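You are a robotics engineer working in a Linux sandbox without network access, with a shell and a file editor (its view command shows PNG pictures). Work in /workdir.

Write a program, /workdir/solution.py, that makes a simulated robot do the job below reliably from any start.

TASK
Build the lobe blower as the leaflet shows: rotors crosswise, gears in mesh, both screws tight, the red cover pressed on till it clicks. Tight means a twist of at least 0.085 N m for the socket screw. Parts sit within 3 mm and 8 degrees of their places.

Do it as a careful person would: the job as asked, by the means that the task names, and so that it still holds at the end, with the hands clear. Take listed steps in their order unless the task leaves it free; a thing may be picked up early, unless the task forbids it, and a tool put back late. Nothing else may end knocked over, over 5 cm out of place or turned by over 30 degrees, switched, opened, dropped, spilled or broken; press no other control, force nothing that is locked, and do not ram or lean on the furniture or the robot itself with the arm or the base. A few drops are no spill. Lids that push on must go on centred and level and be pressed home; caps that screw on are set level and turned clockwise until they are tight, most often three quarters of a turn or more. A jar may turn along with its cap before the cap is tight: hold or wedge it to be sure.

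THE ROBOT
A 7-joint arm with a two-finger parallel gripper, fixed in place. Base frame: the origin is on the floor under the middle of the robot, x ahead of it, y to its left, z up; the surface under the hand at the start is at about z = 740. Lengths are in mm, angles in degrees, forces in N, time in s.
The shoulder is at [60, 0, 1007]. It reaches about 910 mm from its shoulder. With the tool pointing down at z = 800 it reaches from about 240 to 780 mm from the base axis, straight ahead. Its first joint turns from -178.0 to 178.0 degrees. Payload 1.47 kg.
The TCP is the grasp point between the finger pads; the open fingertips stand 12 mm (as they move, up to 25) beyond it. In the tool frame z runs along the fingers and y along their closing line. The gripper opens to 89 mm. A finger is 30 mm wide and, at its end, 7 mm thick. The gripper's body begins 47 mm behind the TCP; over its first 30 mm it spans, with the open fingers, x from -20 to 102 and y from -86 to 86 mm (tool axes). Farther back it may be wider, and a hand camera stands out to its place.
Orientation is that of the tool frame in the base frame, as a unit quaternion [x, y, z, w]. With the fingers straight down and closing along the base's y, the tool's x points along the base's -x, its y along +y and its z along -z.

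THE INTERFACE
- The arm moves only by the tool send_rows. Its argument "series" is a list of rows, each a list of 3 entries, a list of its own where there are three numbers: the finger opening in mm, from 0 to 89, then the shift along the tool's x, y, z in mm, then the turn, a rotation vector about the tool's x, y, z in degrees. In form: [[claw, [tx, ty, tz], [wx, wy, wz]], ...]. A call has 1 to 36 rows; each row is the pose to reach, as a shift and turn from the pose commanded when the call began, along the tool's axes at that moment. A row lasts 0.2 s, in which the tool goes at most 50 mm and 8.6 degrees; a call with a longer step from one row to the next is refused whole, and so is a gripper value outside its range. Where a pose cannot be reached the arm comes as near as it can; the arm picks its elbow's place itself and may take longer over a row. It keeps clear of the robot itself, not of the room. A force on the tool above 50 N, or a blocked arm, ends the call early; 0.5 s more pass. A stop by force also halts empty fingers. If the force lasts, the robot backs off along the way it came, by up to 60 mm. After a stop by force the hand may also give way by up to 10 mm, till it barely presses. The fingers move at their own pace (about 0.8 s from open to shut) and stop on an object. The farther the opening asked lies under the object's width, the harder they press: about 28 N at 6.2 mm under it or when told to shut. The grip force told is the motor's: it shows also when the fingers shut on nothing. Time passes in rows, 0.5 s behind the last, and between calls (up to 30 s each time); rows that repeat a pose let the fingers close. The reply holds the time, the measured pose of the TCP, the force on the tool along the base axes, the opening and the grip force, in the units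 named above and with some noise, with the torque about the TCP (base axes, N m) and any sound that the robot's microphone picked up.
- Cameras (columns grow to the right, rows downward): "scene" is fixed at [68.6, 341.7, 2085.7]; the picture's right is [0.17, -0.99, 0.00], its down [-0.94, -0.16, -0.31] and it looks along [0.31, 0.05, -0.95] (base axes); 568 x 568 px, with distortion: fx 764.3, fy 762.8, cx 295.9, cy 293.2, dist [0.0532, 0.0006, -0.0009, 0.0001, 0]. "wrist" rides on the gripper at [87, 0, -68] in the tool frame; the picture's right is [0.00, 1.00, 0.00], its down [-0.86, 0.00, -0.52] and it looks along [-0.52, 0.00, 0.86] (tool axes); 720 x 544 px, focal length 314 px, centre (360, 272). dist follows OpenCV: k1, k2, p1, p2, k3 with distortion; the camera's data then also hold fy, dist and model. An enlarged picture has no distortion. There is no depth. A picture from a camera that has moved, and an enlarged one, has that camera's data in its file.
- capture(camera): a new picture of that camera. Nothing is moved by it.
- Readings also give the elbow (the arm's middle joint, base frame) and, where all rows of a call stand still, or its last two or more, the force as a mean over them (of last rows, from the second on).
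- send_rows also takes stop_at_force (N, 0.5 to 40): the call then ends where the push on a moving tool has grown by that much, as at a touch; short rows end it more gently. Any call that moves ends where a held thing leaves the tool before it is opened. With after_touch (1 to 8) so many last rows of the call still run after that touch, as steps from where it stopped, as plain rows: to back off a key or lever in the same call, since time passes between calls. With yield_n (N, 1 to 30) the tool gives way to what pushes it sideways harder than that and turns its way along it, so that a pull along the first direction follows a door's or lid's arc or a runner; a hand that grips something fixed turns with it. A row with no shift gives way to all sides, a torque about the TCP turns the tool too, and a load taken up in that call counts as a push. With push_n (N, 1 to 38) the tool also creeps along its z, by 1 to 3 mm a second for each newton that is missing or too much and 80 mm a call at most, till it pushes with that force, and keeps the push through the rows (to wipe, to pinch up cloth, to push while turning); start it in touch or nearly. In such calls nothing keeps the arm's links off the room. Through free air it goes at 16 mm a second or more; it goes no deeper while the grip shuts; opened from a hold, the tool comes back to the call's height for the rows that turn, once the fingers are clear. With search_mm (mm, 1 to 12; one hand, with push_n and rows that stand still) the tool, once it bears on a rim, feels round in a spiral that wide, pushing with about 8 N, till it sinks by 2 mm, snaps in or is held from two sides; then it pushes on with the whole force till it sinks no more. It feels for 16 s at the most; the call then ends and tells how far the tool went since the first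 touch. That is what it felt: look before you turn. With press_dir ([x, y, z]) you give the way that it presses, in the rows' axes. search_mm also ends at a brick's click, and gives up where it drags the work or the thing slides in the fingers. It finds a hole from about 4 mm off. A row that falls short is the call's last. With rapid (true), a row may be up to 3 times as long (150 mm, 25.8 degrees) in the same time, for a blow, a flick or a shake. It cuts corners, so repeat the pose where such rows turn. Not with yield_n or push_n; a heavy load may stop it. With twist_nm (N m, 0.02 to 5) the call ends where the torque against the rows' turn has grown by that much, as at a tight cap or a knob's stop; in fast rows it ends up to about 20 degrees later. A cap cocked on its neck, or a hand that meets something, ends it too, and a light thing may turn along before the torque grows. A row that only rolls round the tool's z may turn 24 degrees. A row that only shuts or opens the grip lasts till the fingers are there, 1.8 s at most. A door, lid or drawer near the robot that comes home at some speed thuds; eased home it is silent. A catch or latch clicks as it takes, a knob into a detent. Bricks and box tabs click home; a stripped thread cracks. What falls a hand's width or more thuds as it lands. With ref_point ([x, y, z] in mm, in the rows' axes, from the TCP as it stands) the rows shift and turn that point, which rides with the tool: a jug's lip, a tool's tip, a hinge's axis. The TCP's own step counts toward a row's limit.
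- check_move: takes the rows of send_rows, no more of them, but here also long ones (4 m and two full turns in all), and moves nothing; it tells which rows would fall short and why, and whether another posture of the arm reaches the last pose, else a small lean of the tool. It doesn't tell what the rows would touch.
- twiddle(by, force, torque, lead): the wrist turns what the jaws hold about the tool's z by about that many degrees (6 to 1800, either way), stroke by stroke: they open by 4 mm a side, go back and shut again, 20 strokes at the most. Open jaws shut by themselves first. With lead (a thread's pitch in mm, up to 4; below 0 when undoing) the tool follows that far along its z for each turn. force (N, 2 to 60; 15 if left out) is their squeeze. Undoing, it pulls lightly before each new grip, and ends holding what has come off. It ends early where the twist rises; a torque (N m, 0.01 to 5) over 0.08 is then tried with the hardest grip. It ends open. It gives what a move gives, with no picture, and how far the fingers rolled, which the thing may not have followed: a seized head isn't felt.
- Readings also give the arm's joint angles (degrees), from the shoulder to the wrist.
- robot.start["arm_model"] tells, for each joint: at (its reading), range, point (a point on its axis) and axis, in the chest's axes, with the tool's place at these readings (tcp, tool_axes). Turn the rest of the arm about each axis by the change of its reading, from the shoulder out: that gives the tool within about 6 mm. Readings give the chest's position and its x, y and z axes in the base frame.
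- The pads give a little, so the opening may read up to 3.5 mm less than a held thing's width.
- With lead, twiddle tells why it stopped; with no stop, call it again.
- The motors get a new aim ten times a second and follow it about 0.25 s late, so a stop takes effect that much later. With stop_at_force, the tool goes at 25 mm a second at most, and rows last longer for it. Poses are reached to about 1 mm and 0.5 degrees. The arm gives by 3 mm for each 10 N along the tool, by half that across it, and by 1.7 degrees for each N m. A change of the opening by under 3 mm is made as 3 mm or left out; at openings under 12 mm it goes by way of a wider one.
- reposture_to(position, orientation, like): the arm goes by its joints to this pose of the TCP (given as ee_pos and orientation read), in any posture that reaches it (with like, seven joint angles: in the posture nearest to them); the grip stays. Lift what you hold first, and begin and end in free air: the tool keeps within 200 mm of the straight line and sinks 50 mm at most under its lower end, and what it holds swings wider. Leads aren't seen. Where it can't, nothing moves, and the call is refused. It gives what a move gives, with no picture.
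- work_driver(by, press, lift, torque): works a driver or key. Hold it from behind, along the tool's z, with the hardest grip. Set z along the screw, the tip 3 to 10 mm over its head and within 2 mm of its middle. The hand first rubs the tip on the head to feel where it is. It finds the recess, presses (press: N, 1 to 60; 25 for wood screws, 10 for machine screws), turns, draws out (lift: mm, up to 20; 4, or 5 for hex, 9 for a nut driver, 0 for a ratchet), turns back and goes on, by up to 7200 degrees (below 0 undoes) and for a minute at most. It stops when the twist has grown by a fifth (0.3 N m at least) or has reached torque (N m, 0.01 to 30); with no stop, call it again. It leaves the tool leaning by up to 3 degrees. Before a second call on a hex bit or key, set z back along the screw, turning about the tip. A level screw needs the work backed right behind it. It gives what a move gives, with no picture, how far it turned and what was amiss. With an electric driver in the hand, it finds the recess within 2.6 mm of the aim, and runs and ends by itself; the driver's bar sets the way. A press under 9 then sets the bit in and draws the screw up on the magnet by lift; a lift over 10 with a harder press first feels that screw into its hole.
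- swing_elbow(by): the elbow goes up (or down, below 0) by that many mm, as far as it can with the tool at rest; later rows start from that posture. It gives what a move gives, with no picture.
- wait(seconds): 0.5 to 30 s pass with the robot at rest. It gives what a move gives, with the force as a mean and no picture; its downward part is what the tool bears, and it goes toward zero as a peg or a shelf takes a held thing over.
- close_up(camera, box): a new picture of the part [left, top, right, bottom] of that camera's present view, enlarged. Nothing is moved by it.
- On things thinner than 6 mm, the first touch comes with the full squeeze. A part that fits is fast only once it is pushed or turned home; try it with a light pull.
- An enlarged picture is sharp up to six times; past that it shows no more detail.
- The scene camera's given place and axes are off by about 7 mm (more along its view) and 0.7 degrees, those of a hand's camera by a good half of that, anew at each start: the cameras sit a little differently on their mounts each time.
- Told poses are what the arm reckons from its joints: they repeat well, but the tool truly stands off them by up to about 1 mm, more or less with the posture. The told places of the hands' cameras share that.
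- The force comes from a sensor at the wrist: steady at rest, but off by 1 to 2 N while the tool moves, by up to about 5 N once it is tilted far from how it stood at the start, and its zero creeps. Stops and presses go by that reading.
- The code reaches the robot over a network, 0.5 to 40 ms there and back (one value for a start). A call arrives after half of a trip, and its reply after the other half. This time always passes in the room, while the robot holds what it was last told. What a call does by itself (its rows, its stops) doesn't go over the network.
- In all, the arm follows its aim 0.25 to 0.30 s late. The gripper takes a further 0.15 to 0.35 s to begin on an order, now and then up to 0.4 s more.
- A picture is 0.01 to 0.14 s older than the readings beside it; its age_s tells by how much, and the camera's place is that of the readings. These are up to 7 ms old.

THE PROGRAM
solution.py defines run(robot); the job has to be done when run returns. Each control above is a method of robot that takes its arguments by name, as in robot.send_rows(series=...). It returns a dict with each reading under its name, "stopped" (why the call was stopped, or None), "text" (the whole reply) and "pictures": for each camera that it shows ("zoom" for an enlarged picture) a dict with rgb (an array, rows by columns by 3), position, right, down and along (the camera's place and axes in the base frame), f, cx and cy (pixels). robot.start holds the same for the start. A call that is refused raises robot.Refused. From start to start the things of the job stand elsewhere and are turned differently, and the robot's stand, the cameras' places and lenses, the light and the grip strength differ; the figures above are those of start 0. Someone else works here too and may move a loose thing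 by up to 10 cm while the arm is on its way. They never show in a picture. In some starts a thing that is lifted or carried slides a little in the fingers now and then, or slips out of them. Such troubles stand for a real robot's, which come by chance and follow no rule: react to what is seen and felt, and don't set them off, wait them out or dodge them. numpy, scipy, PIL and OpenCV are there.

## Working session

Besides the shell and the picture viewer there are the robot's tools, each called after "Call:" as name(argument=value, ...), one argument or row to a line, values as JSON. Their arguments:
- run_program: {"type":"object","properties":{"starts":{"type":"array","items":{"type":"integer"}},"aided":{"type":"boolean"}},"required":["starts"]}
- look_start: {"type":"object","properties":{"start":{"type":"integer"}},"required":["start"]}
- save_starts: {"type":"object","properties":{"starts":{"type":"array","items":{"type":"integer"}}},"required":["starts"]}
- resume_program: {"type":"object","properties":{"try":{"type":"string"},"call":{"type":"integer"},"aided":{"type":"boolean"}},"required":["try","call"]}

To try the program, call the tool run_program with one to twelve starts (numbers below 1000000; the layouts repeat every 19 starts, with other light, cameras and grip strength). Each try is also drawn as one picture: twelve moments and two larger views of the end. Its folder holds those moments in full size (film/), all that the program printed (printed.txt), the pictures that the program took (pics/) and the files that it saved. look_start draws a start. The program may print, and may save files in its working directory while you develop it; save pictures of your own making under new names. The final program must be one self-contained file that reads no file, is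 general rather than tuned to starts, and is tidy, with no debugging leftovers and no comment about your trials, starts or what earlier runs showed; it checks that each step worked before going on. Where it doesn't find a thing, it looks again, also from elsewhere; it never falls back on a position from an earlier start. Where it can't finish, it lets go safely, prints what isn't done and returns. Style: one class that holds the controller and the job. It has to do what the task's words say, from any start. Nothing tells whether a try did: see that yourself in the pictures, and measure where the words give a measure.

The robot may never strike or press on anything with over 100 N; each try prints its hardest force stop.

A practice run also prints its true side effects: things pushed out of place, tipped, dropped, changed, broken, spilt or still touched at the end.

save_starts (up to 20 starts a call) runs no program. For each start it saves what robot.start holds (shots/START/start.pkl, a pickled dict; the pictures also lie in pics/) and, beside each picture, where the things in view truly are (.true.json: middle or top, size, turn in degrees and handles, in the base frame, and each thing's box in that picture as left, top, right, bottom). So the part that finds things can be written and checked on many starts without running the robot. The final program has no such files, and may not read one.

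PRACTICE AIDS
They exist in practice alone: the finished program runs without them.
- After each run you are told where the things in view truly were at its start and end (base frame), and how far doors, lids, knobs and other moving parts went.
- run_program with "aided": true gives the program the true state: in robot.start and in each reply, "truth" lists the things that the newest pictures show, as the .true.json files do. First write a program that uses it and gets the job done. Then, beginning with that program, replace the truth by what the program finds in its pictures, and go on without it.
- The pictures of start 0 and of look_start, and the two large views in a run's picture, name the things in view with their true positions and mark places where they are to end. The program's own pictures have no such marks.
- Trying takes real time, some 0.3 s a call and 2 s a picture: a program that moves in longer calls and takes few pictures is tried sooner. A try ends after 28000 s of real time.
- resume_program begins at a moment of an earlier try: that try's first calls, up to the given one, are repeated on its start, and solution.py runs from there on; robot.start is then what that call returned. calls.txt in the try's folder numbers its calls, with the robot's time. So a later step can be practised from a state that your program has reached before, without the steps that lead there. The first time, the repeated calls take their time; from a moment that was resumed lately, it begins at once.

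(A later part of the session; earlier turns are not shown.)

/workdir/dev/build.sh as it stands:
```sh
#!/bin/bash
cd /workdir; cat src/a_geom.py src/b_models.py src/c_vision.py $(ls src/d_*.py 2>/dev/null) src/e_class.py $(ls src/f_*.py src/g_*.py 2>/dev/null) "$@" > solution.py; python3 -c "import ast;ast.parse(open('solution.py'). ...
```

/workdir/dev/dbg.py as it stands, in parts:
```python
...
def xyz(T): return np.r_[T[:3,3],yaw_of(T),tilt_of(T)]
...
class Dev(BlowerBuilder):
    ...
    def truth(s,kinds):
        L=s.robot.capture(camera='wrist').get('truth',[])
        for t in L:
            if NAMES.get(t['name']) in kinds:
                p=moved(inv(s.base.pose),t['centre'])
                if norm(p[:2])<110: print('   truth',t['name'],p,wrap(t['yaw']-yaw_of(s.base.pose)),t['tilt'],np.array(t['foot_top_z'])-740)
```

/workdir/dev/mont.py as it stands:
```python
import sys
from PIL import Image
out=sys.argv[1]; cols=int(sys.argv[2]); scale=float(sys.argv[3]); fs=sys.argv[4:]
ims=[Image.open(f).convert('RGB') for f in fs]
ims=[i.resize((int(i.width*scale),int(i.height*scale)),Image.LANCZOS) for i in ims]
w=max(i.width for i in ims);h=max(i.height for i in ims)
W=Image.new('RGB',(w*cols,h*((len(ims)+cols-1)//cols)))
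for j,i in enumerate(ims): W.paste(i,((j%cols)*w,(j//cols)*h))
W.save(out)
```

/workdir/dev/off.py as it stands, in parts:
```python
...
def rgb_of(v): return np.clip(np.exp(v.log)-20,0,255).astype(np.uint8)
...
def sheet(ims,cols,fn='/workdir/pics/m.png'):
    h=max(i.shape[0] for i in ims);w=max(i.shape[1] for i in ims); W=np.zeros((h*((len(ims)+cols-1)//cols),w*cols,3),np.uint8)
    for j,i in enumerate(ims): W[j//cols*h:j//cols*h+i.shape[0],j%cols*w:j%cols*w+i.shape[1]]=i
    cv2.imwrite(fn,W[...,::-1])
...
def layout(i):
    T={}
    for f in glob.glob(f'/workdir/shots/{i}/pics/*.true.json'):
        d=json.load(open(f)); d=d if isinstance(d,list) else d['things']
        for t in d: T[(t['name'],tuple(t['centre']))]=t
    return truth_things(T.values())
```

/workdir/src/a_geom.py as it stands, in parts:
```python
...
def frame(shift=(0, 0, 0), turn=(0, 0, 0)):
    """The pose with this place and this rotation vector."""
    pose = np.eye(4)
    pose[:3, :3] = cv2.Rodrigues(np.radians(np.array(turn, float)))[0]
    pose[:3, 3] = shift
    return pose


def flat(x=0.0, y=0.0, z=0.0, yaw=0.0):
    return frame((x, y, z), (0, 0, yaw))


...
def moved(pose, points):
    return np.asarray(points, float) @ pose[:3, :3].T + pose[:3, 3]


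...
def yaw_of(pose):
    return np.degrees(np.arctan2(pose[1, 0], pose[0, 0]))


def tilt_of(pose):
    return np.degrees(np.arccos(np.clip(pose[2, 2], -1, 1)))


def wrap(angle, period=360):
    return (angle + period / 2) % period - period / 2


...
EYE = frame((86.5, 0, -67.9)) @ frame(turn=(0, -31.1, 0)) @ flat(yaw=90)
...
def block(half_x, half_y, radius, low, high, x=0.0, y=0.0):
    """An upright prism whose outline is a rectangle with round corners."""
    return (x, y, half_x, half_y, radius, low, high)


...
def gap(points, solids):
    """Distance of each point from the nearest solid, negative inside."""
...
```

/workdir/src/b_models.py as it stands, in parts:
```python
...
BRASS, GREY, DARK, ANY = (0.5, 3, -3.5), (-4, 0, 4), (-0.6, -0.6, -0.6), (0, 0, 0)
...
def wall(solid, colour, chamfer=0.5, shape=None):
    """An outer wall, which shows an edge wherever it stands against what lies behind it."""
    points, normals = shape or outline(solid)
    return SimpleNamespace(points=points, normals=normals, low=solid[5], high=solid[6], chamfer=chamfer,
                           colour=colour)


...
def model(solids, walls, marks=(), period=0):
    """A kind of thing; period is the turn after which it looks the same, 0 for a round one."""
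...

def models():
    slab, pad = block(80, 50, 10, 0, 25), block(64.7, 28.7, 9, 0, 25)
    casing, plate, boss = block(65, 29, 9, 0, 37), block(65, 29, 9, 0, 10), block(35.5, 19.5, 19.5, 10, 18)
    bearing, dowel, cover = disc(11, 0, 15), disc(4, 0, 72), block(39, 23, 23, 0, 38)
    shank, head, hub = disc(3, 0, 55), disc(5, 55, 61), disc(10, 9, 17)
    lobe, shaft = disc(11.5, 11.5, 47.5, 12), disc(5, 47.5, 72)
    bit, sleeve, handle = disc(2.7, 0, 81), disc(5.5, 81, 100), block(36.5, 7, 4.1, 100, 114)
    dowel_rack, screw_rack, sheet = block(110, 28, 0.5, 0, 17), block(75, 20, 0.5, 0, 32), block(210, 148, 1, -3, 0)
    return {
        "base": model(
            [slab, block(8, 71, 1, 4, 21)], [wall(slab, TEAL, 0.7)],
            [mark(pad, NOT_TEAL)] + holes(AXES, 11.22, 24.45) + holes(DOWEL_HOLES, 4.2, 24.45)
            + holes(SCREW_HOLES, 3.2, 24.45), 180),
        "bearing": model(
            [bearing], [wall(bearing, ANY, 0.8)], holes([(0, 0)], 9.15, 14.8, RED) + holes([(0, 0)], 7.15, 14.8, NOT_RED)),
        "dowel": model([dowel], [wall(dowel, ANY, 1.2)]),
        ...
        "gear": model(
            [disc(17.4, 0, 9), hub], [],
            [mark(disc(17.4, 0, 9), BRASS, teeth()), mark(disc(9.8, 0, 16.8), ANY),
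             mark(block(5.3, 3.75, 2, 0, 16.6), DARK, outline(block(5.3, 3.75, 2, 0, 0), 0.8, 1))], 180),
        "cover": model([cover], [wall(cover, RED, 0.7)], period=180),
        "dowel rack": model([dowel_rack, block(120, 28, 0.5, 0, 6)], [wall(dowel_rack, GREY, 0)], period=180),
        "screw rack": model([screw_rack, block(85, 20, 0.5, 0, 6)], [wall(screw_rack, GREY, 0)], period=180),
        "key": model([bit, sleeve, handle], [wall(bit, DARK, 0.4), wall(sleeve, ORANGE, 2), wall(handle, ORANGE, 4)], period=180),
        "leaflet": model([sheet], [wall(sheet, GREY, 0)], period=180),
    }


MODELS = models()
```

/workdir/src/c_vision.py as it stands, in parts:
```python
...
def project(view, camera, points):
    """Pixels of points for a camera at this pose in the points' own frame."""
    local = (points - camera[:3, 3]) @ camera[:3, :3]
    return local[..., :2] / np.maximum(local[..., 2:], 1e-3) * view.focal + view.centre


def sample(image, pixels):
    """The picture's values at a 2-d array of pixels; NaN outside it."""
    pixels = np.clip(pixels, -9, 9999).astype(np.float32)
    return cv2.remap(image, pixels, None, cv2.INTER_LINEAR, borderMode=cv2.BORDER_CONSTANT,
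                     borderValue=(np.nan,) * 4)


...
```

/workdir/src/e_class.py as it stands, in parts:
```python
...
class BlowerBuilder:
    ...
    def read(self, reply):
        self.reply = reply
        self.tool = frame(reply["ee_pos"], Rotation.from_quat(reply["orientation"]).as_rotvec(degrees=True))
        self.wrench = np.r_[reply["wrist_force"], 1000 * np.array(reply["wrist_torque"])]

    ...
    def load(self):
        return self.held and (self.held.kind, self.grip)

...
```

View /workdir/runs/020_start5/film.png

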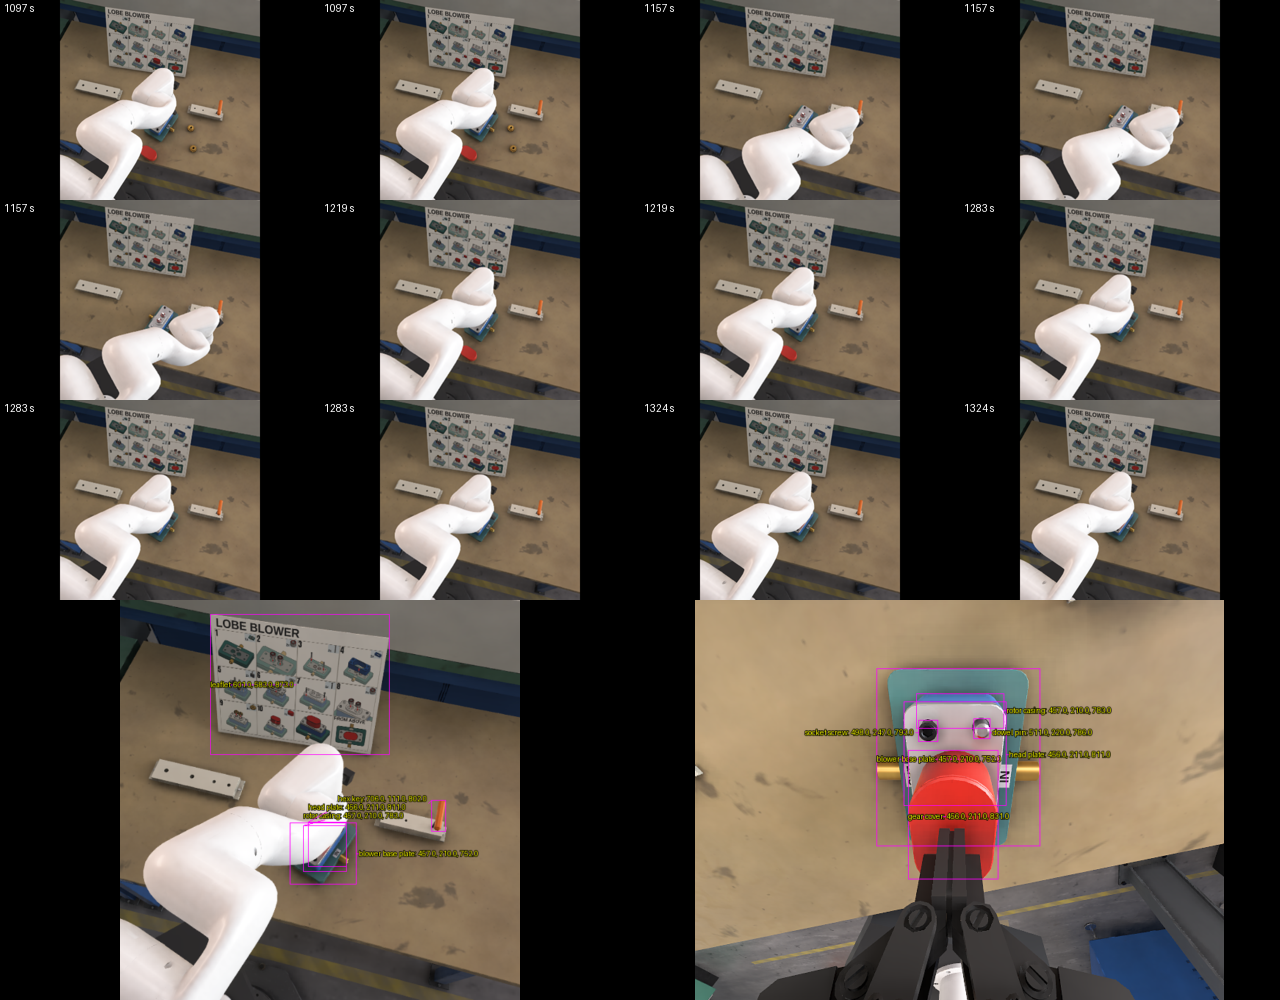

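```bash
cd /workdir && grep -v -E "inhand|lifted|plan|seen| base | grip " runs/010_start5/printed.txt | sed -E 's/\([0-9.,]+\)//g; s/ M \[[^]]*\]//' | cut -c1-260 | head -60; ls runs/007_start20/pics | head -12; ls runs/007_start20; cat runs/007_start20/solution.py | tail -25 | cut -c1-220
```

```text
cal 0.10851701395583091 [-1.14  3.38  2.28] [-0.01 -0.24 -0.09] [457.02 209.59 739.86  26.41   0.  ]
STATE 0 t 40.4
 pre t 63.7 [-15.88   0.13  28.11 120.16   0.2 ] F [-0.1, 0.3, -0.6] op 21.6 21.9 |  
   7.0:0 5.4:1 4.5:3 4.4:6 2.5:8 2.4:13 0.7:15 -0.5:16
 pressed t 73.2 [-15.79  -0.14  18.51 120.16   0.2 ] F [0.9, 0.0, 15.4] op 21.6 22.4 |  
 eased t 75.2 [-15.86  -0.2   18.51 120.16   0.22] F [0.3, 0.4, -0.1] op 21.6 21.9 |  
   15.2:0 14.7:5 14.6:8 14.3:13 14.2:18 11.9:18 10.0:17 7.8:18 6.0:18 4.9:21 4.9:26 4.9:30 4.9:40
 pressed t 101.3 [-16.27  -0.26  25.13   0.2  179.77] F [-8.1, -4.1, 39.1] op 0.0 22.5 |  
 eased t 103.7 [-16.4   -1.43  25.33   0.2  179.77] F [0.2, -0.3, 0.5] op 0.0 22.4 |  
   truth sealed bearing [-15.68   0.48  17.39] 120.5967568668575 0 [10. 25.]
 pre t 133.1 [ 16.06  -0.25  28.38 -30.14   0.11] F [-0.1, 0.0, -0.7] op 21.6 21.5 |  
   7.0:-0 5.2:0 5.0:4 4.1:6 2.6:7 2.4:12 1.3:13 0.5:14 -0.8:16
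 pressed t 143.8 [ 16.1   -0.11  18.18 -30.02   0.17] F [1.2, 0.4, 14.8] op 21.6 22.3 |  
 eased t 145.7 [ 16.01  -0.06  18.08 -30.02   0.17] F [0.1, -0.4, 0.0] op 21.6 21.6 |  
   14.5:0 14.2:4 14.2:8 14.1:13 12.8:15 10.9:16 9.0:15 7.3:15 5.5:16 5.0:21 5.0:23 5.0:26 5.0:32 5.0:38
 pressed t 169.0 [ 15.88  -0.1   25.1   -0.19 179.89] F [-2.6, -1.5, 37.6] op 0.0 22.1 |  
 eased t 171.4 [ 15.78  -0.65  25.1   -0.19 179.31] F [0.2, 0.2, 0.4] op 0.0 22.2 |  
   truth sealed bearing [-15.51   0.59  17.26] 120.57537325429843 0 [10. 25.]
   truth sealed bearing [15.8   0.66 18.26] -30.424626745701573 0 [10. 25.]
STATE 1 t 173.0
 pre t 198.5 [ -53.07   14.64   27.96 -120.12    0.36] F [-0.3, -0.4, 0.1] op 8.0 28.0 |  
   26.0:-0 23.7:-0 22.2:-0 22.2:4 22.0:9 19.5:10 17.0:9 17.0:13 15.7:16 13.6:16 11.6:16 9.8:16 9.7:19 6.8:19 4.8:20 4.5:22 1.0:21 0.3:22
 pressed t 219.8 [ -52.65   14.81    0.26 -120.12    0.2 ] F [0.3, 0.1, 21.6] op 8.0 28.0 |  
 eased t 222.0 [ -52.66   14.85    0.26 -120.12    0.27] F [0.4, 0.2, 0.7] op 8.0 28.5 |  
   11.2:2 11.2:8 11.2:14
 pressed t 237.7 [-50.86  15.4   81.32  -0.07 179.53] F [0.4, 0.0, 0.9] op 0.0 21.6 | stopped in row 3: the force on the tool passed its limit at 54 N (the readings are from after the stop); the commanded pose is now the measured one 
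 eased t 239.9 [-48.61  15.87  81.92  -0.07 179.77] F [0.4, 0.4, 1.3] op 0.0 22.5 |  
   truth dowel pin [-51.79  14.86  46.08] -119.42355270749663 2 [10. 82.]
 pre t 264.2 [  53.74  -14.82   27.92 -119.86    0.2 ] F [-0.1, -0.4, -0.4] op 8.0 27.4 |  
   25.5:0 23.8:1 21.8:1 21.8:5 21.0:7 19.9:7 17.7:8 17.1:10 16.7:12 14.3:12 10.9:12 9.8:13 9.7:15 9.7:20 7.8:23 4.4:19 4.4:22 0.4:20 -0.7:21
 pressed t 286.8 [  52.9   -15.     -0.68 -120.22    0.09] F [-0.2, -0.6, 21.0] op 8.0 27.8 |  
 eased t 289.0 [  53.04  -15.     -0.67 -120.33    0.34] F [0.4, -0.2, 0.2] op 8.0 27.7 |  
   11.3:3 11.3:7 11.3:11
 pressed t 304.5 [ 54.37 -14.75  81.27  -0.18 178.96] F [-0.6, 0.3, 3.2] op 0.0 21.8 | stopped in row 3: the force on the tool passed its limit at 53 N (the readings are from after the stop); the commanded pose is now the measured one 
 eased t 306.9 [ 57.23 -15.3   81.27  -0.18 179.19] F [-0.5, -0.5, 2.6] op 0.0 21.8 |  
   truth dowel pin [-51.69  14.99  45.83] -119.41473153046492 2 [10. 82.]
   truth dowel pin [ 54.38 -14.25  45.83] -120.41473153046492 2 [10. 82.]
STATE 2 t 308.1
 pre t 335.9 [ 0.39  0.04 86.17  0.22  0.25] F [0.3, -0.1, -4.1] op 58.0 27.6 |  
   14.4:0 12.2:1 11.7:2 11.6:6 11.4:14
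 pressed t 341.8 [ 0.96 -0.02 81.38 -0.25  0.33] F [-1.0, 0.1, 10.1] op 58.0 27.9 |  
 eased t 343.8 [-0.07  0.72 81.27 -0.25  0.26] F [-0.8, -0.3, -2.5] op 58.0 28.0 |  
 down t 344.9 [ 0.19  0.96 80.48 -0.36  0.47] F [-0.5, 0.4, -2.5] op 58.0 27.9 | stopped in row 3: the force on the tool changed by as much as was asked; the commanded pose now lies on the row's line, as far along as the tool got 
 pre t 351.1 [-0.28  0.03 27.67 -0.    0.25] F [-3.0, 0.6, -4.2] op 58.0 27.8 |  
   11.9:2 11.2:3 10.7:7 10.0:8 9.4:9 9.2:14 9.1:19 8.8:20
 pressed t 360.6 [ 0.74 -0.12 23.77  0.11  0.26] F [-4.6, 0.4, 16.0] op 58.0 28.0 |  
 eased t 362.7 [ 0.6  -0.33 23.87 -0.    0.36] F [-2.9, 0.6, -3.2] op 58.0 27.4 |  
   truth rotor casing [ 0.94  0.16 43.3 ] 0.5990739606912427 0 [25. 62.]
STATE 3 t 365.7
 down t 390.0 [ -15.29    0.03   54.67 -179.78    0.42] F [0.1, -0.4, -2.3] op 10.1 17.8 |  
 down t 392.6 [ -14.8     0.12   30.27 -179.78    0.42] F [0.2, -0.3, -2.9] op 10.1 17.7 |  
 pre t 398.5 [ -15.73   -0.25   28.47 -179.78    0.31] F [-0.5, 0.0, -2.5] op 10.1 17.3 |  
   21.3:-0 19.5:0 17.9:1 14.9:-0 13.4:-0 11.6:-1 9.7:0 7.9:2 7.9:6 7.8:10 7.1:14 6.6:15 5.1:15 3.6:16
 pressed t 415.1 [-15.86   0.37   8.57 179.75   0.05] F [-0.6, 1.0, 13.0] op 10.1 18.1 |  
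 eased t 417.1 [ -16.29    0.68    8.38 -179.67    0.38] F [-0.3, -0.1, -2.0] op 10.1 17.2 |  
   truth lobe rotor [-15.42   0.31  58.17] 179.59107534370924 0 [ 13. 104.]
 down t 441.9 [15.82 -0.15 54.95 90.04  0.14] F [-0.4, 0.0, -2.9] op 10.1 17.9 |  
 down t 444.4 [15.78 -0.46 30.25 90.04  0.14] F [-0.1, -0.1, -2.7] op 10.1 17.7 |  
 pre t 450.4 [16.71  0.08 27.85 90.04  0.14] F [-0.6, -0.4, -2.9] op 10.1 17.6 |  
   21.0:-0 19.4:0 17.1:0 15.0:-0 13.2:-0 11.4:0 9.1:0 8.3:3 8.5:6 8.5:11 8.1:16
000_scene.json
000_scene.png
000_wrist.json
000_wrist.png
002_wrist.json
002_wrist.png
003_zoom.json
003_zoom.png
004_zoom.json
004_zoom.png
006_wrist.json
006_wrist.png
calls.txt
film
film.png
pics
printed.txt
solution.py
truth.json
    def cap(s,tag,cam='wrist'):
        return s.keep(s.robot.capture(camera=cam),cam,tag)
    def zoom(s,P,half,tag=''):
        R=Rot.from_quat(s.r['orientation']); p=np.array(s.r['ee_pos'])
        pic=dict(position=p+R.apply([87,0,-68]),right=R.apply([0,1,0]),down=R.apply([-.8557,0,-.5175]),along=R.apply([-.5175,0,.8557]),f=313.5,cx=360,cy=272)
        (u,v),z=s.px(pic,P); h=half*313.5/z
        box=[int(max(0,u-h*720/544)),int(max(0,v-h)),int(min(720,u+h*720/544)),int(min(544,v+h))]
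        return s.keep(s.robot.close_up(camera='wrist',box=box),'zoom',tag)
    def save(s): pickle.dump(s.log,open('log.pkl','wb'))
import json
def run(robot):
    a=Arm(robot)
    s=robot.start['pictures']['scene']; P=s['position']+s['along']*(740-s['position'][2])/s['along'][2]
    az0=np.degrees(np.arctan2(P[1],P[0]-60)); print('aim',P,az0)
    json.dump(robot.start['truth'],open('truth.json','w'))
    st={k:v for k,v in robot.start.items() if k not in('pictures',)}; a.log.append(('start',dict(robot.start['pictures']['wrist']),st,st))
    for k in range(7):
        az=az0-62+25*k; u=np.array([np.cos(np.radians(az)),np.sin(np.radians(az)),0])
        a.post(np.array([60,0,1080])+500*u,down(az+90)); a.cap('sv')
        for box in([0,0,420,317],[300,0,720,317]): a.keep(robot.close_up(camera='wrist',box=box),'zoom','svz')
    if abs(P[0]-502)<8:
        a.post([420,190,900],down(28))
        for d in [[.1,0,0]]*12+[[-.1,0,0]]*12+[[0,.25,0]]*8+[[0,0,-1]]*8:
            a.go(a.p+d); r=a.r; print(d,np.array(r['ee_pos'])-a.p,r['joint angles'])
    a.save()
```

```bash
cd /workdir && python3 dev/mont.py pics/m.png 3 0.75 $(ls runs/007_start20/pics/*_wrist.png | tail -7 | head -6); python3 - <<'EOF'
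import json
for t in json.load(open('/workdir/runs/007_start20/truth.json')): print(t)
EOF
```

```text
{'name': 'blower base plate', 'centre': [458.0, 295.0, 752.0], 'size': [160.0, 142.0, 25.0], 'yaw': -158.0, 'tilt': 0, 'foot_top_z': [740.0, 765.0]}
{'name': 'rotor casing', 'centre': [421.0, 773.0, 758.0], 'size': [130.0, 58.0, 37.0], 'yaw': -56.0, 'tilt': 0, 'foot_top_z': [740.0, 777.0]}
{'name': 'head plate', 'centre': [600.0, 386.0, 749.0], 'size': [130.0, 58.0, 18.0], 'yaw': -62.0, 'tilt': 0, 'foot_top_z': [740.0, 758.0]}
{'name': 'sealed bearing', 'centre': [279.0, 493.0, 747.0], 'size': [22.0, 22.0, 15.0], 'yaw': 168.0, 'tilt': 0, 'foot_top_z': [740.0, 755.0]}
{'name': 'sealed bearing', 'centre': [357.0, 395.0, 747.0], 'size': [22.0, 22.0, 15.0], 'yaw': 43.0, 'tilt': 0, 'foot_top_z': [740.0, 755.0]}
{'name': 'dowel pin', 'centre': [375.0, 573.0, 781.0], 'size': [8.0, 8.0, 72.0], 'yaw': -45.0, 'tilt': 0, 'foot_top_z': [745.0, 817.0]}
{'name': 'lobe rotor', 'centre': [526.0, 526.0, 785.0], 'size': [47.0, 23.0, 91.0], 'yaw': -18.0, 'tilt': 0, 'foot_top_z': [740.0, 831.0]}
{'name': 'timing gear', 'centre': [717.0, 101.0, 748.0], 'size': [35.0, 35.0, 17.0], 'yaw': 161.0, 'tilt': 0, 'foot_top_z': [740.0, 757.0]}
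{'name': 'sealed bearing', 'centre': [321.0, 437.0, 747.0], 'size': [22.0, 22.0, 15.0], 'yaw': 123.0, 'tilt': 0, 'foot_top_z': [740.0, 755.0]}
{'name': 'sealed bearing', 'centre': [147.0, 546.0, 747.0], 'size': [22.0, 22.0, 15.0], 'yaw': -74.0, 'tilt': 0, 'foot_top_z': [740.0, 755.0]}
{'name': 'dowel pin', 'centre': [403.0, 544.0, 781.0], 'size': [8.0, 8.0, 72.0], 'yaw': -45.0, 'tilt': 0, 'foot_top_z': [745.0, 817.0]}
{'name': 'lobe rotor', 'centre': [220.0, 504.0, 785.0], 'size': [47.0, 23.0, 91.0], 'yaw': 61.0, 'tilt': 0, 'foot_top_z': [740.0, 831.0]}
{'name': 'timing gear', 'centre': [582.0, 99.0, 748.0], 'size': [35.0, 35.0, 17.0], 'yaw': 14.0, 'tilt': 0, 'foot_top_z': [740.0, 757.0]}
{'name': 'socket screw', 'centre': [704.0, 258.0, 775.0], 'size': [10.0, 10.0, 61.0], 'yaw': -45.0, 'tilt': 0, 'foot_top_z': [745.0, 806.0]}
{'name': 'socket screw', 'centre': [732.0, 230.0, 775.0], 'size': [10.0, 10.0, 61.0], 'yaw': -45.0, 'tilt': 0, 'foot_top_z': [745.0, 806.0]}
{'name': 'gear cover', 'centre': [652.0, 3.0, 759.0], 'size': [78.0, 46.0, 38.0], 'yaw': -128.0, 'tilt': 0, 'foot_top_z': [740.0, 778.0]}
```

View /workdir/pics/m.png

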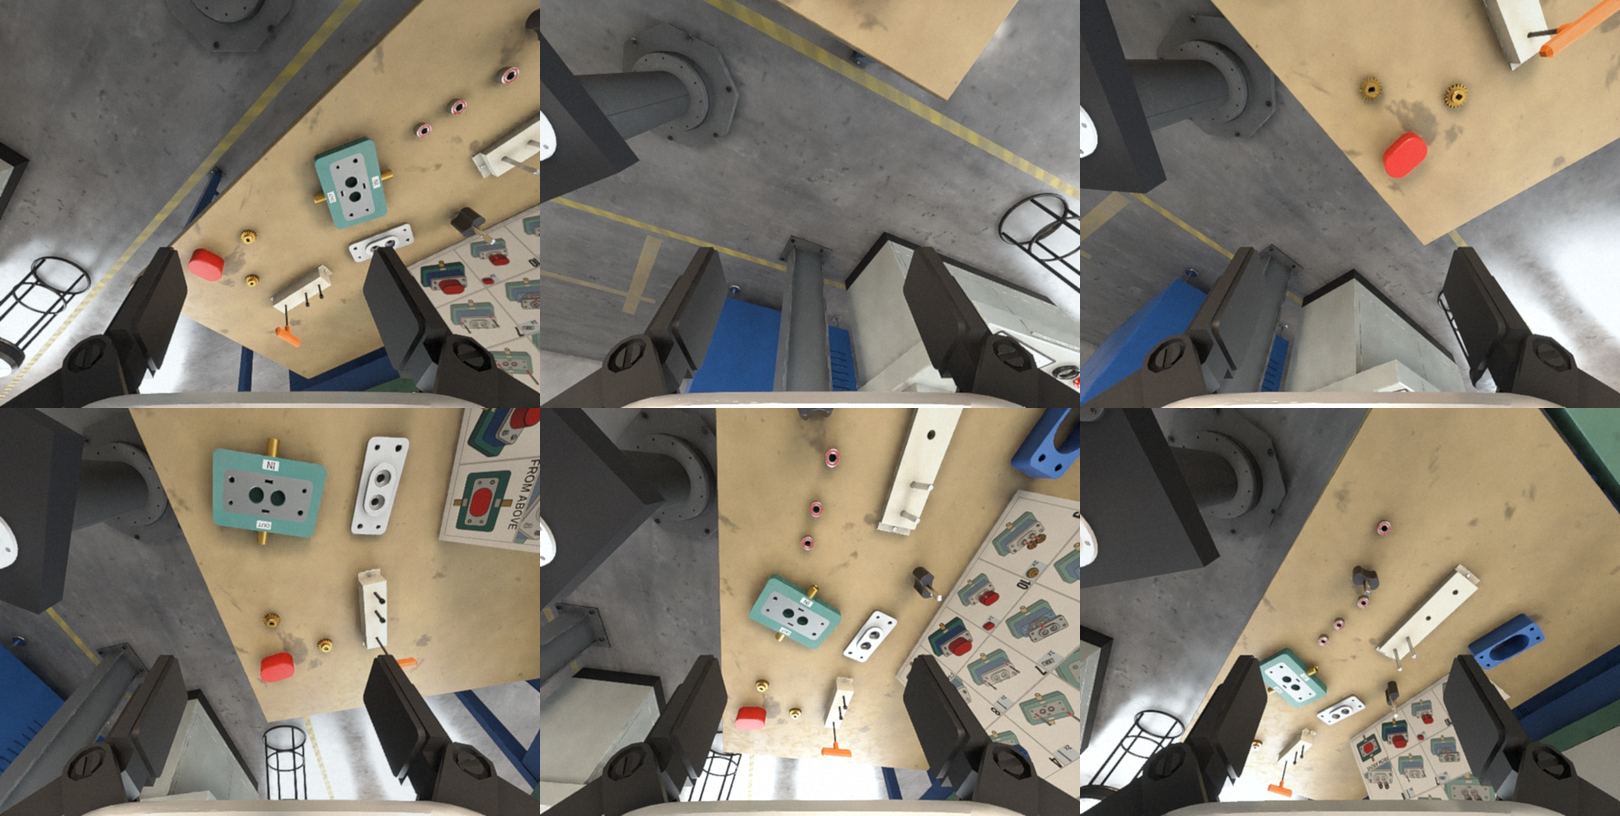

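```bash
cd /workdir && cat > dev/s0.py <<'EOF'
exec(open('dev/off.py').read())
print({tuple(np.round(pickle.load(open(f'shots/{i}/start.pkl','rb'))['chest position'])) for i in range(19)})
def racks(T):
    d=[p for k,p in T if k=='dowel']; c=[p for k,p in T if k=='screw']; mid=lambda x:(x[0][:3,3]+x[1][:3,3])/2*[1,1,0]+[0,0,740]; y=yaw_of(d[0])
    R=flat(*mid(c),y)@flat(35)
    return [('dowel rack',flat(*mid(d),y)@flat(-70)),('screw rack',R),('key',R@flat(50,0,5,90))]
def survey(n):
    V=[load(f) for f in sorted(glob.glob(f'runs/007_start{n}/pics/*_wrist.png'))[1:]]
    T=layout(n%19); return V,T+racks(T)
def table_colour(v):
    L=v.log[:330:4,::4].reshape(-1,3); a=L[:,0]-L[:,1]; b=L[:,1]-L[:,2]; m=(a>.03)&(a<.3)&(b>.12)&(b<.5)&(L[:,1]>4.3)
    return np.median(L[m],0),m.mean()
if __name__=='__main__':
  PT={'base':[(0,40,25),(72,0,25),(-72,0,25),(50,-40,25)],'casing':[(55,0,37),(-55,0,37),(30,24,37)],'cover':[(0,0,38),(20,0,38)],'head plate':[(50,0,10),(-50,0,10)],'rotor':[(15,0,47),(-15,0,47)],'gear':[(12,0,9),(0,12,9),(-12,0,9),(0,-7,17)],'bearing':[(8,0,15),(0,8,15),(-8,0,15),(0,-8,15)],'dowel rack':[(20,0,17),(-50,0,17)],'screw rack':[(15,0,32),(25,5,32)],'key':[(0,0,110),(20,0,110)]}
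  S={}
  for n in [0]+list(range(20,31)):
    V,T=survey(n); out=[]
    for v in V:
        t,m=table_colour(v) ; out.append((m,*(t-t[1])[[0,2]],t[1]))
        if m<.05: continue
        for k,P in T:
            if k in PT:
                uv=project(v,v.tool@EYE,moved(P,PT[k]))
                if (uv>3).all() and (uv<(716,320)).all():
                    c=sample(v.log,uv[None])[0]-t; S.setdefault(k,[]).extend(np.c_[c[:,0]-c[:,1],c[:,2]-c[:,1],c[:,1]])
    o=np.array(out); o=o[o[:,0]>.05]; print(n,len(o),o.min(0),o.max(0))
  for k,c in S.items(): print(k,len(c),*np.percentile(c,[10,50,90],axis=0).T)
EOF
python3 dev/s0.py 2>&1 | grep -v Warn
```

```text
{(np.float64(0.0), np.float64(-0.0), np.float64(1007.0))}
0 6 [ 0.15  0.13 -0.28  5.16] [ 0.51  0.15 -0.24  5.27]
20 6 [ 0.14  0.11 -0.26  5.11] [ 0.52  0.13 -0.23  5.26]
21 6 [ 0.2   0.08 -0.22  5.24] [ 0.59  0.09 -0.17  5.32]
22 6 [ 0.05  0.08 -0.24  5.09] [ 0.62  0.14 -0.19  5.32]
23 7 [ 0.13  0.1  -0.23  5.21] [ 0.66  0.12 -0.17  5.36]
24 6 [ 0.17  0.11 -0.21  5.31] [ 0.64  0.12 -0.19  5.48]
25 5 [ 0.38  0.13 -0.24  5.08] [ 0.66  0.13 -0.23  5.21]
26 6 [ 0.24  0.17 -0.27  5.08] [ 0.6   0.18 -0.24  5.23]
27 6 [ 0.13  0.16 -0.27  5.29] [ 0.53  0.17 -0.24  5.38]
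28 6 [ 0.28  0.22 -0.34  5.08] [ 0.67  0.23 -0.31  5.18]
29 6 [ 0.21  0.13 -0.2   5.23] [ 0.63  0.13 -0.18  5.37]
30 5 [ 0.32  0.14 -0.32  5.12] [ 0.64  0.15 -0.29  5.25]
head plate 42 [-0.16 -0.12 -0.11] [0.21 0.23 0.26] [0.03 0.16 0.32]
gear 176 [0.01 0.08 0.16] [-0.46 -0.3  -0.1 ] [-0.61 -0.3  -0.01]
screw rack 36 [-0.13 -0.11 -0.09] [0.16 0.19 0.22] [0.23 0.32 0.36]
key 22 [0.19 0.27 0.32] [-0.26 -0.23 -0.14] [-0.07 -0.05 -0.  ]
base 72 [-0.45 -0.41 -0.11] [0.19 0.2  0.23] [-0.01  0.03  0.21]
cover 36 [0.71 0.92 1.  ] [0.1  0.13 0.17] [-0.79 -0.71 -0.58]
casing 60 [-0.56 -0.51 -0.42] [0.57 0.62 0.65] [-0.22 -0.17 -0.12]
bearing 364 [-0.02  0.08  0.31] [0.05 0.19 0.24] [-0.48 -0.14  0.06]
rotor 72 [-0.14 -0.12 -0.09] [0.22 0.26 0.29] [-0.77 -0.56 -0.23]
dowel rack 28 [-0.15 -0.12 -0.09] [0.16 0.19 0.22] [0.3  0.35 0.39]
```

```bash
cd /workdir && grep -l leaflet shots/*/pics/*.true.json | head; grep -rh leaflet runs/*/printed.txt | head -3 | cut -c1-400; cat > dev/s1.py <<'EOF'
exec(open('dev/s0.py').read().split("if __name__")[0])
ims=[]
for n in (23,24):
    V,T=survey(n)
    for v in V[2:7:2]: ims.append(cv2.resize(rgb_of(v),(540,408)))
sheet(ims,3)
EOF
python3 dev/s1.py
```

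```text
{(np.float64(0.0), np.float64(-0.0), np.float64(1007.0))}
```

View /workdir/pics/m.png

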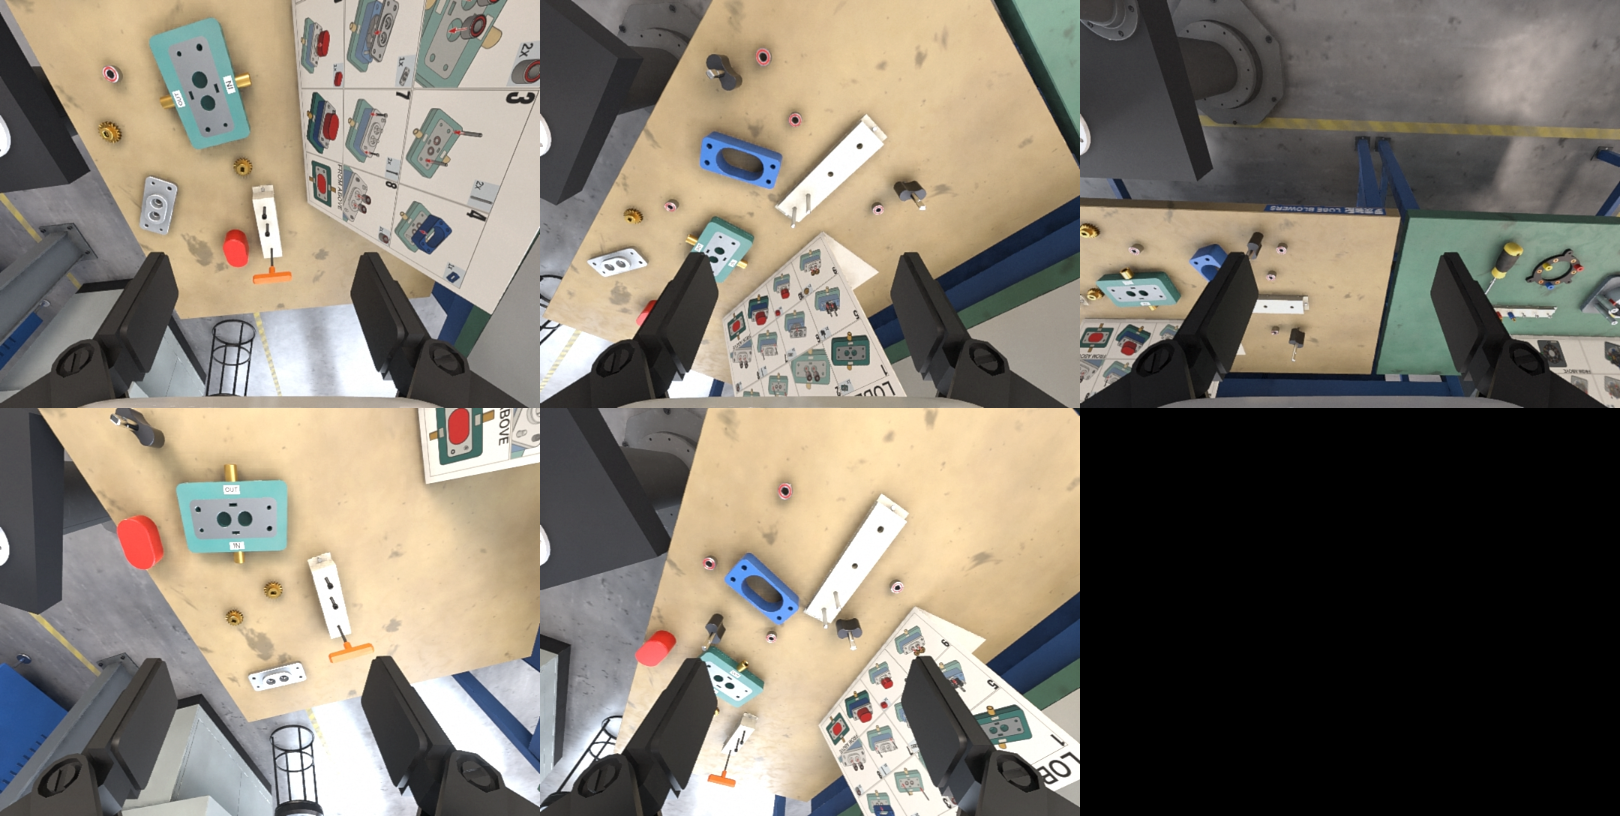

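```bash
cd /workdir && cat > dev/s2.py <<'EOF'
exec(open('dev/s0.py').read().split("if __name__")[0])
V,T=survey(24)
def rect(v,P,res=1.2):
    X,Y=np.meshgrid(np.arange(-260,260,res),np.arange(190,-190,-res))
    return sample(v.log,project(v,v.tool@EYE,moved(P,np.dstack([X,Y,0*X]))))
ims=[]
for lean in(20,25,30):
    P=flat(601,583,873,-40)@frame(turn=(90-lean,0,0))
    a=[np.nan_to_num(np.exp(rect(v,P))-20) for v in V[3:6]]
    im=np.clip((a[0]*.0+a[1]*.5+a[2]*.5),0,255).astype(np.uint8).copy()
    cv2.rectangle(im,(int(50/1.2),int(42/1.2)),(int(470/1.2),int(338/1.2)),(255,0,0),1); ims.append(im)
P=flat(601,583,873,-40)@frame(turn=(65,0,0))
for v in V[3:6]:
    im=np.clip(np.nan_to_num(np.exp(rect(v,P))-20),0,255).astype(np.uint8).copy(); cv2.rectangle(im,(int(50/1.2),int(42/1.2)),(int(470/1.2),int(338/1.2)),(255,0,0),1); ims.append(im)
sheet(ims,3)
EOF
python3 dev/s2.py
```

```text
{(np.float64(0.0), np.float64(-0.0), np.float64(1007.0))}
```

View /workdir/pics/m.png

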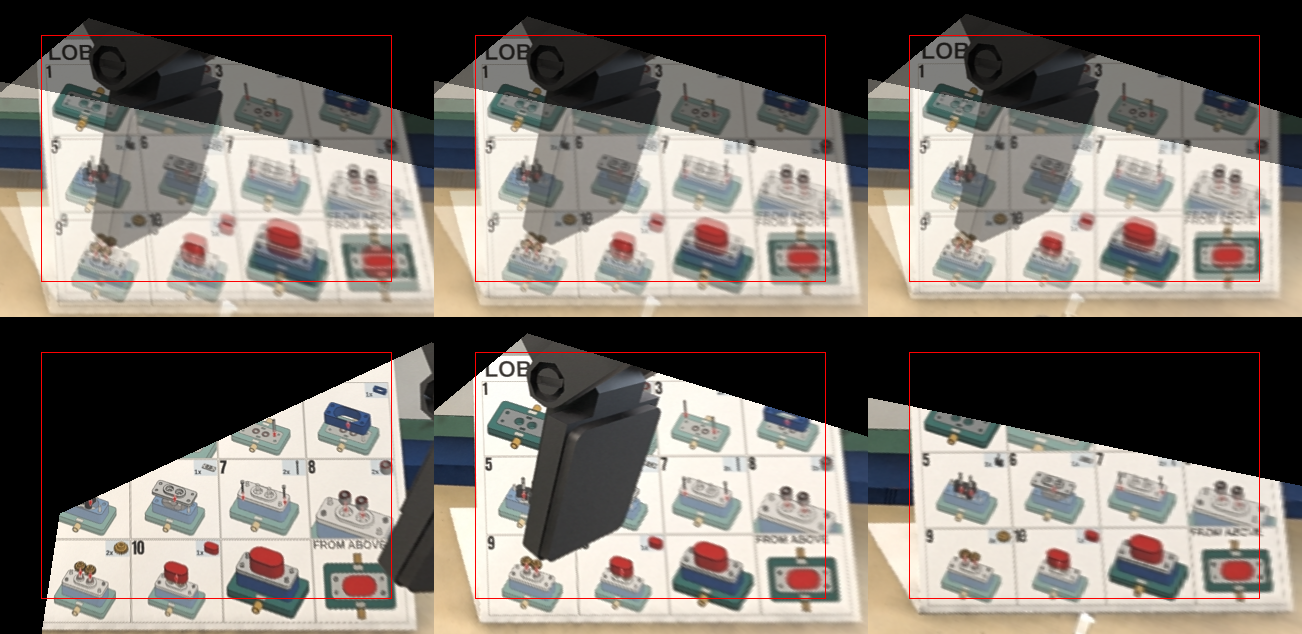

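```bash
cd /workdir && python3 - <<'EOF'
import re
p='src/b_models.py'; s=open(p).read()
s=s.replace('''def models():
''','''def leaflet():
    """A card that leans back from the front edge of its foot."""
    card = model([block(220, 45, 1, 0, 2)], [], period=180)
    across, up = np.meshgrid(np.linspace(-220, 220, 45), np.linspace(0, 325, 33))
    card.points = moved(frame((0, -45, 0), (55, 0, 0)), np.c_[across.ravel(), up.ravel(), 0 * up.ravel()])
    return card


def models():
''')
s=s.replace('dowel_rack, screw_rack, sheet = block(110, 28, 0.5, 0, 17), block(75, 20, 0.5, 0, 32), block(210, 148, 1, -3, 0)','dowel_rack, screw_rack = block(110, 28, 0.5, 0, 17), block(75, 20, 0.5, 0, 32)')
s=s.replace('model([sheet], [wall(sheet, GREY, 0)], period=180)','leaflet()')
open(p,'w').write(s)
EOF
cat > src/d_search.py <<'EOF'


# ----------------------------------------------------------------------------------- search

# The height at which a standing thing shows its colour best, and that colour against the bench's:
# the logarithms of red to green, of blue to green, and of green.
LOOKS = {
    "bench": (0, (0, 0, 0)),
    "leaflet": (1, (-0.1, 0.2, 0.05)),
    "base": (24, (-0.42, 0.2, 0)),
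    "dowel rack": (16, (-0.12, 0.19, 0.3)),
    "screw rack": (31, (-0.12, 0.19, 0.3)),
    "key": (112, (0.3, -0.25, -0.05)),
    "casing": (36, (-0.51, 0.62, -0.2)),
    "cover": (37, (0.92, 0.13, -0.7)),
    "head plate": (9, (-0.12, 0.23, 0.15)),
    "rotor": (45, (-0.12, 0.26, -0.7)),
    "gear": (8, (0.08, -0.3, -0.35)),
    "bearing": (14, (0.08, 0.19, -0.2)),
    "dowel": (60, (-0.1, 0.2, -0.1)),
    "screw": (50, (-0.12, 0.26, -1.0)),
}


def hues(log):
    return np.stack([log[..., 0] - log[..., 1], log[..., 2] - log[..., 1], log[..., 1]], -1)


def bench_colour(views):
    """The usual colour of what is tan in the pictures."""
    seen = np.vstack([hues(view.log[:330:4, ::4]).reshape(-1, 3) for view in views])
    tan = ((seen > (0.02, -0.55, 4.3)) & (seen < (0.35, -0.1, 9))).all(1)
    return np.median(seen[tan if tan.any() else ...], axis=0)


def likeness(views, eye, kind, points):
    """How much the pictures agree, from 0 to 1, that a grid of points has the colour of a kind."""
    colour, bench = np.array(LOOKS[kind][1]), bench_colour(views)
    width = np.array([1, 1, 0]) * (0.06 + 0.3 * norm(colour[:2])) + (0, 0, 0.55)
    total, weights = 0.0, 1e-13
    for view in views:
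        camera = view.tool @ eye
        tint = np.exp(-(((hues(view.log) - bench - colour) / width) ** 2).sum(-1)).astype(np.float32)
        seen = sample(tint, project(view, camera, points))
        weight = np.isfinite(seen) / ((points - camera[:3, 3]) ** 2).sum(-1) ** 2
        total, weights = total + np.nan_to_num(seen) * weight, weights + weight
    return total / weights


def patches(views, eye, kind, rest, height, low, high):
    """Poses, likeliest first, at which a patch of a kind's colour has the shape of its section.

    rest is how the thing lies on the bench, height is that of the section, low and high bound the area."""
    shape = MODELS[kind]
    step = np.clip(shape.size / 40, 2, 5)
    grid = np.stack(np.meshgrid(*np.array([np.arange(a, b, step) for a, b in zip(low, high)], object),
                                indexing="ij"), -1).astype(float)
    layer = likeness(views, eye, kind, np.dstack([grid, np.full(grid.shape[:2], height)])).astype(np.float32)
    ticks = np.arange(-int(shape.size / step) - 4, int(shape.size / step) + 5) * step
    around = np.stack(np.meshgrid(ticks, ticks, [height], indexing="ij"), -1)[:, :, 0]
    upright = tilt_of(rest) < 1
    yaws = np.arange(0, max(shape.period, 1) if upright else 360, np.clip(900 / shape.size, 3, 15))
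    scores = []
    for yaw in yaws:
        inside = gap(moved(inv(flat(yaw=yaw) @ rest), around), shape.solids) < 0
        away = cv2.distanceTransform((~inside).astype(np.uint8), cv2.DIST_L2, 3) * step
        ring = (away > step) & (away < 3 * step + 3)
        scores.append(cv2.filter2D(layer, -1, inside / inside.sum() - ring / ring.sum(), borderType=cv2.BORDER_REPLICATE))
    best = np.max(scores, axis=0)
    peaks = np.argwhere((best == cv2.dilate(best, np.ones((9, 9)))) & (best > 0.05))
    found = [(best[i, j], flat(*grid[i, j], 0, yaws[np.argmax([score[i, j] for score in scores])]) @ rest)
             for i, j in peaks]
    return sorted(found, key=lambda patch: -patch[0])
EOF
cat > dev/s3.py <<'EOF'
exec(open('dev/s0.py').read().split("if __name__")[0])
R={}
for n in [0]+list(range(20,31)):
    V,T=survey(n); t0=time.time()
    for k in LOOKS:
        if k in('bench','dowel','screw'): continue
        rest=flat(0,0,740+5*(k=='key')); F=patches(V,EYE,k,rest,rest[2,3]+LOOKS[k][0],(-50,-550),(950,950))
        tr=[p for kk,p in T if kk==k]
        if k=='leaflet': print(n,[(round(s,2),xyz(p)[[0,1,3]]) for s,p in F[:2]]); continue
        good=[];bad=[]
        for s,p in F:
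            d=[norm(p[:2,3]-q[:2,3]) for q in tr]; j=np.argmin(d)
            if d[j]<14 and j not in [g[3] for g in good]: good.append((s,d[j],abs(wrap(yaw_of(p)-yaw_of(tr[j]),180))*(k not in('gear','bearing')),j))
            else: bad.append(s)
        R.setdefault(k,[]).append((min([g[0] for g in good]) if len(good)==len(tr) else 0,max(bad+[0]),max([g[1] for g in good]+[0]),max([g[2] for g in good]+[0]),sum(b>min([g[0] for g in good]+[1]) for b in bad)))
    print('t',round(time.time()-t0,1))
for k,r in R.items():
    r=np.array(r); print(k,'\n good',r[:,0],'\n bad ',r[:,1],'\n rank',r[:,4].astype(int),'err',r[:,2].max(),r[:,3].max())
EOF
python3 dev/s3.py
```

```text
{(np.float64(0.0), np.float64(-0.0), np.float64(1007.0))}
0 [(np.float32(0.26), array([310., 655., 135.])), (np.float32(0.25), array([705., 555., 135.]))]
t 4.3
20 [(np.float32(0.25), array([315., 655., 135.])), (np.float32(0.25), array([375., 595., 135.]))]
t 4.0
21 [(np.float32(0.29), array([360., 420., 123.])), (np.float32(0.25), array([265., 565., 135.]))]
t 4.3
22 [(np.float32(0.29), array([ -50., -175.,    0.])), (np.float32(0.28), array([390., 510., 135.]))]
t 4.1
23 [(np.float32(0.34), array([650., -30.,  90.])), (np.float32(0.29), array([650.,  20.,  90.]))]
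t 4.4
24 [(np.float32(0.31), array([325., 500., 135.])), (np.float32(0.31), array([265., 560., 135.]))]
t 4.2
25 [(np.float32(0.24), array([600., 515., 135.])), (np.float32(0.23), array([600., 740.,  36.]))]
t 3.9
26 [(np.float32(0.26), array([595., 725.,  45.])), (np.float32(0.26), array([545., 675.,  45.]))]
t 4.1
27 [(np.float32(0.31), array([ -50., -180.,    0.])), (np.float32(0.27), array([ 210., -265.,  135.]))]
t 4.0
28 [(np.float32(0.26), array([920., 525., 177.])), (np.float32(0.25), array([945., 520.,   0.]))]
t 4.0
29 [(np.float32(0.37), array([310., 510., 135.])), (np.float32(0.27), array([195., 625., 135.]))]
t 4.1
30 [(np.float32(0.27), array([520., 580., 141.])), (np.float32(0.26), array([275., 555., 135.]))]
t 3.8
base 
 good [0.45 0.42 0.44 0.47 0.46 0.44 0.46 0.46 0.43 0.43 0.48 0.48] 
 bad  [0.25 0.23 0.23 0.21 0.29 0.24 0.39 0.26 0.2  0.26 0.25 0.13] 
 rank [0 0 0 0 0 0 0 0 0 0 0 0] err 6.708203932499369 1.2135954867248984
dowel rack 
 good [0.79 0.8  0.76 0.83 0.82 0.81 0.78 0.73 0.63 0.8  0.83 0.82] 
 bad  [0.42 0.41 0.39 0.45 0.45 0.43 0.4  0.43 0.41 0.42 0.41 0.43] 
 rank [0 0 0 0 0 0 0 0 0 0 0 0] err 7.0710678118654755 1.0811748818686056
screw rack 
 good [0.62 0.64 0.63 0.7  0.8  0.68 0.58 0.66 0.64 0.67 0.67 0.72] 
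 bad  [0.46 0.48 0.43 0.49 0.48 0.46 0.45 0.42 0.39 0.45 0.49 0.46] 
 rank [0 0 0 0 0 0 0 0 0 0 0 0] err 8.451339878046307 1.8628609605833049
key 
 good [0.49 0.29 0.44 0.48 0.71 0.36 0.5  0.52 0.34 0.39 0.51 0.54] 
 bad  [0.   0.   0.   0.09 0.   0.   0.   0.   0.   0.   0.   0.  ] 
 rank [0 0 0 0 0 0 0 0 0 0 0 0] err 12.363222414175228 14.518613136131677
casing 
 good [0.41 0.34 0.38 0.41 0.39 0.41 0.41 0.39 0.4  0.41 0.44 0.4 ] 
 bad  [0.24 0.23 0.2  0.21 0.24 0.23 0.23 0.26 0.2  0.26 0.23 0.25] 
 rank [0 0 0 0 0 0 0 0 0 0 0 0] err 7.742501980522804 3.8809481348212103
cover 
 good [0.66 0.55 0.7  0.31 0.75 0.55 0.63 0.69 0.49 0.75 0.69 0.48] 
 bad  [0.26 0.17 0.16 0.12 0.09 0.16 0.24 0.13 0.09 0.12 0.21 0.17] 
 rank [0 0 0 0 0 0 0 0 0 0 0 0] err 8.526691111586919 14.670783363796232
head plate 
 good [0.71 0.77 0.71 0.77 0.81 0.71 0.69 0.74 0.74 0.69 0.73 0.72] 
 bad  [0.56 0.53 0.6  0.61 0.61 0.66 0.56 0.46 0.6  0.55 0.62 0.58] 
 rank [0 0 0 0 0 0 0 0 0 0 0 0] err 5.669973767283805 3.451818830154295
rotor 
 good [0.61 0.52 0.4  0.42 0.45 0.49 0.59 0.51 0.34 0.62 0.55 0.63] 
 bad  [0.39 0.43 0.33 0.42 0.52 0.39 0.53 0.45 0.36 0.57 0.45 0.44] 
 rank [0 0 0 0 2 0 0 0 2 0 0 0] err 9.478179784796538 10.590095082886762
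gear 
 good [0.43 0.34 0.24 0.43 0.35 0.47 0.28 0.45 0.2  0.3  0.43 0.45] 
 bad  [0.11 0.25 0.2  0.2  0.21 0.21 0.27 0.23 0.22 0.24 0.2  0.14] 
 rank [0 0 0 0 0 0 0 0 1 0 0 0] err 13.0 0.0
bearing 
 good [0.26 0.28 0.22 0.26 0.26 0.18 0.17 0.21 0.28 0.14 0.24 0.22] 
 bad  [0.15 0.15 0.1  0.13 0.12 0.13 0.16 0.15 0.14 0.09 0.18 0.18] 
 rank [0 0 0 0 0 0 0 0 0 0 0 0] err 8.94427190999916 0.0
```

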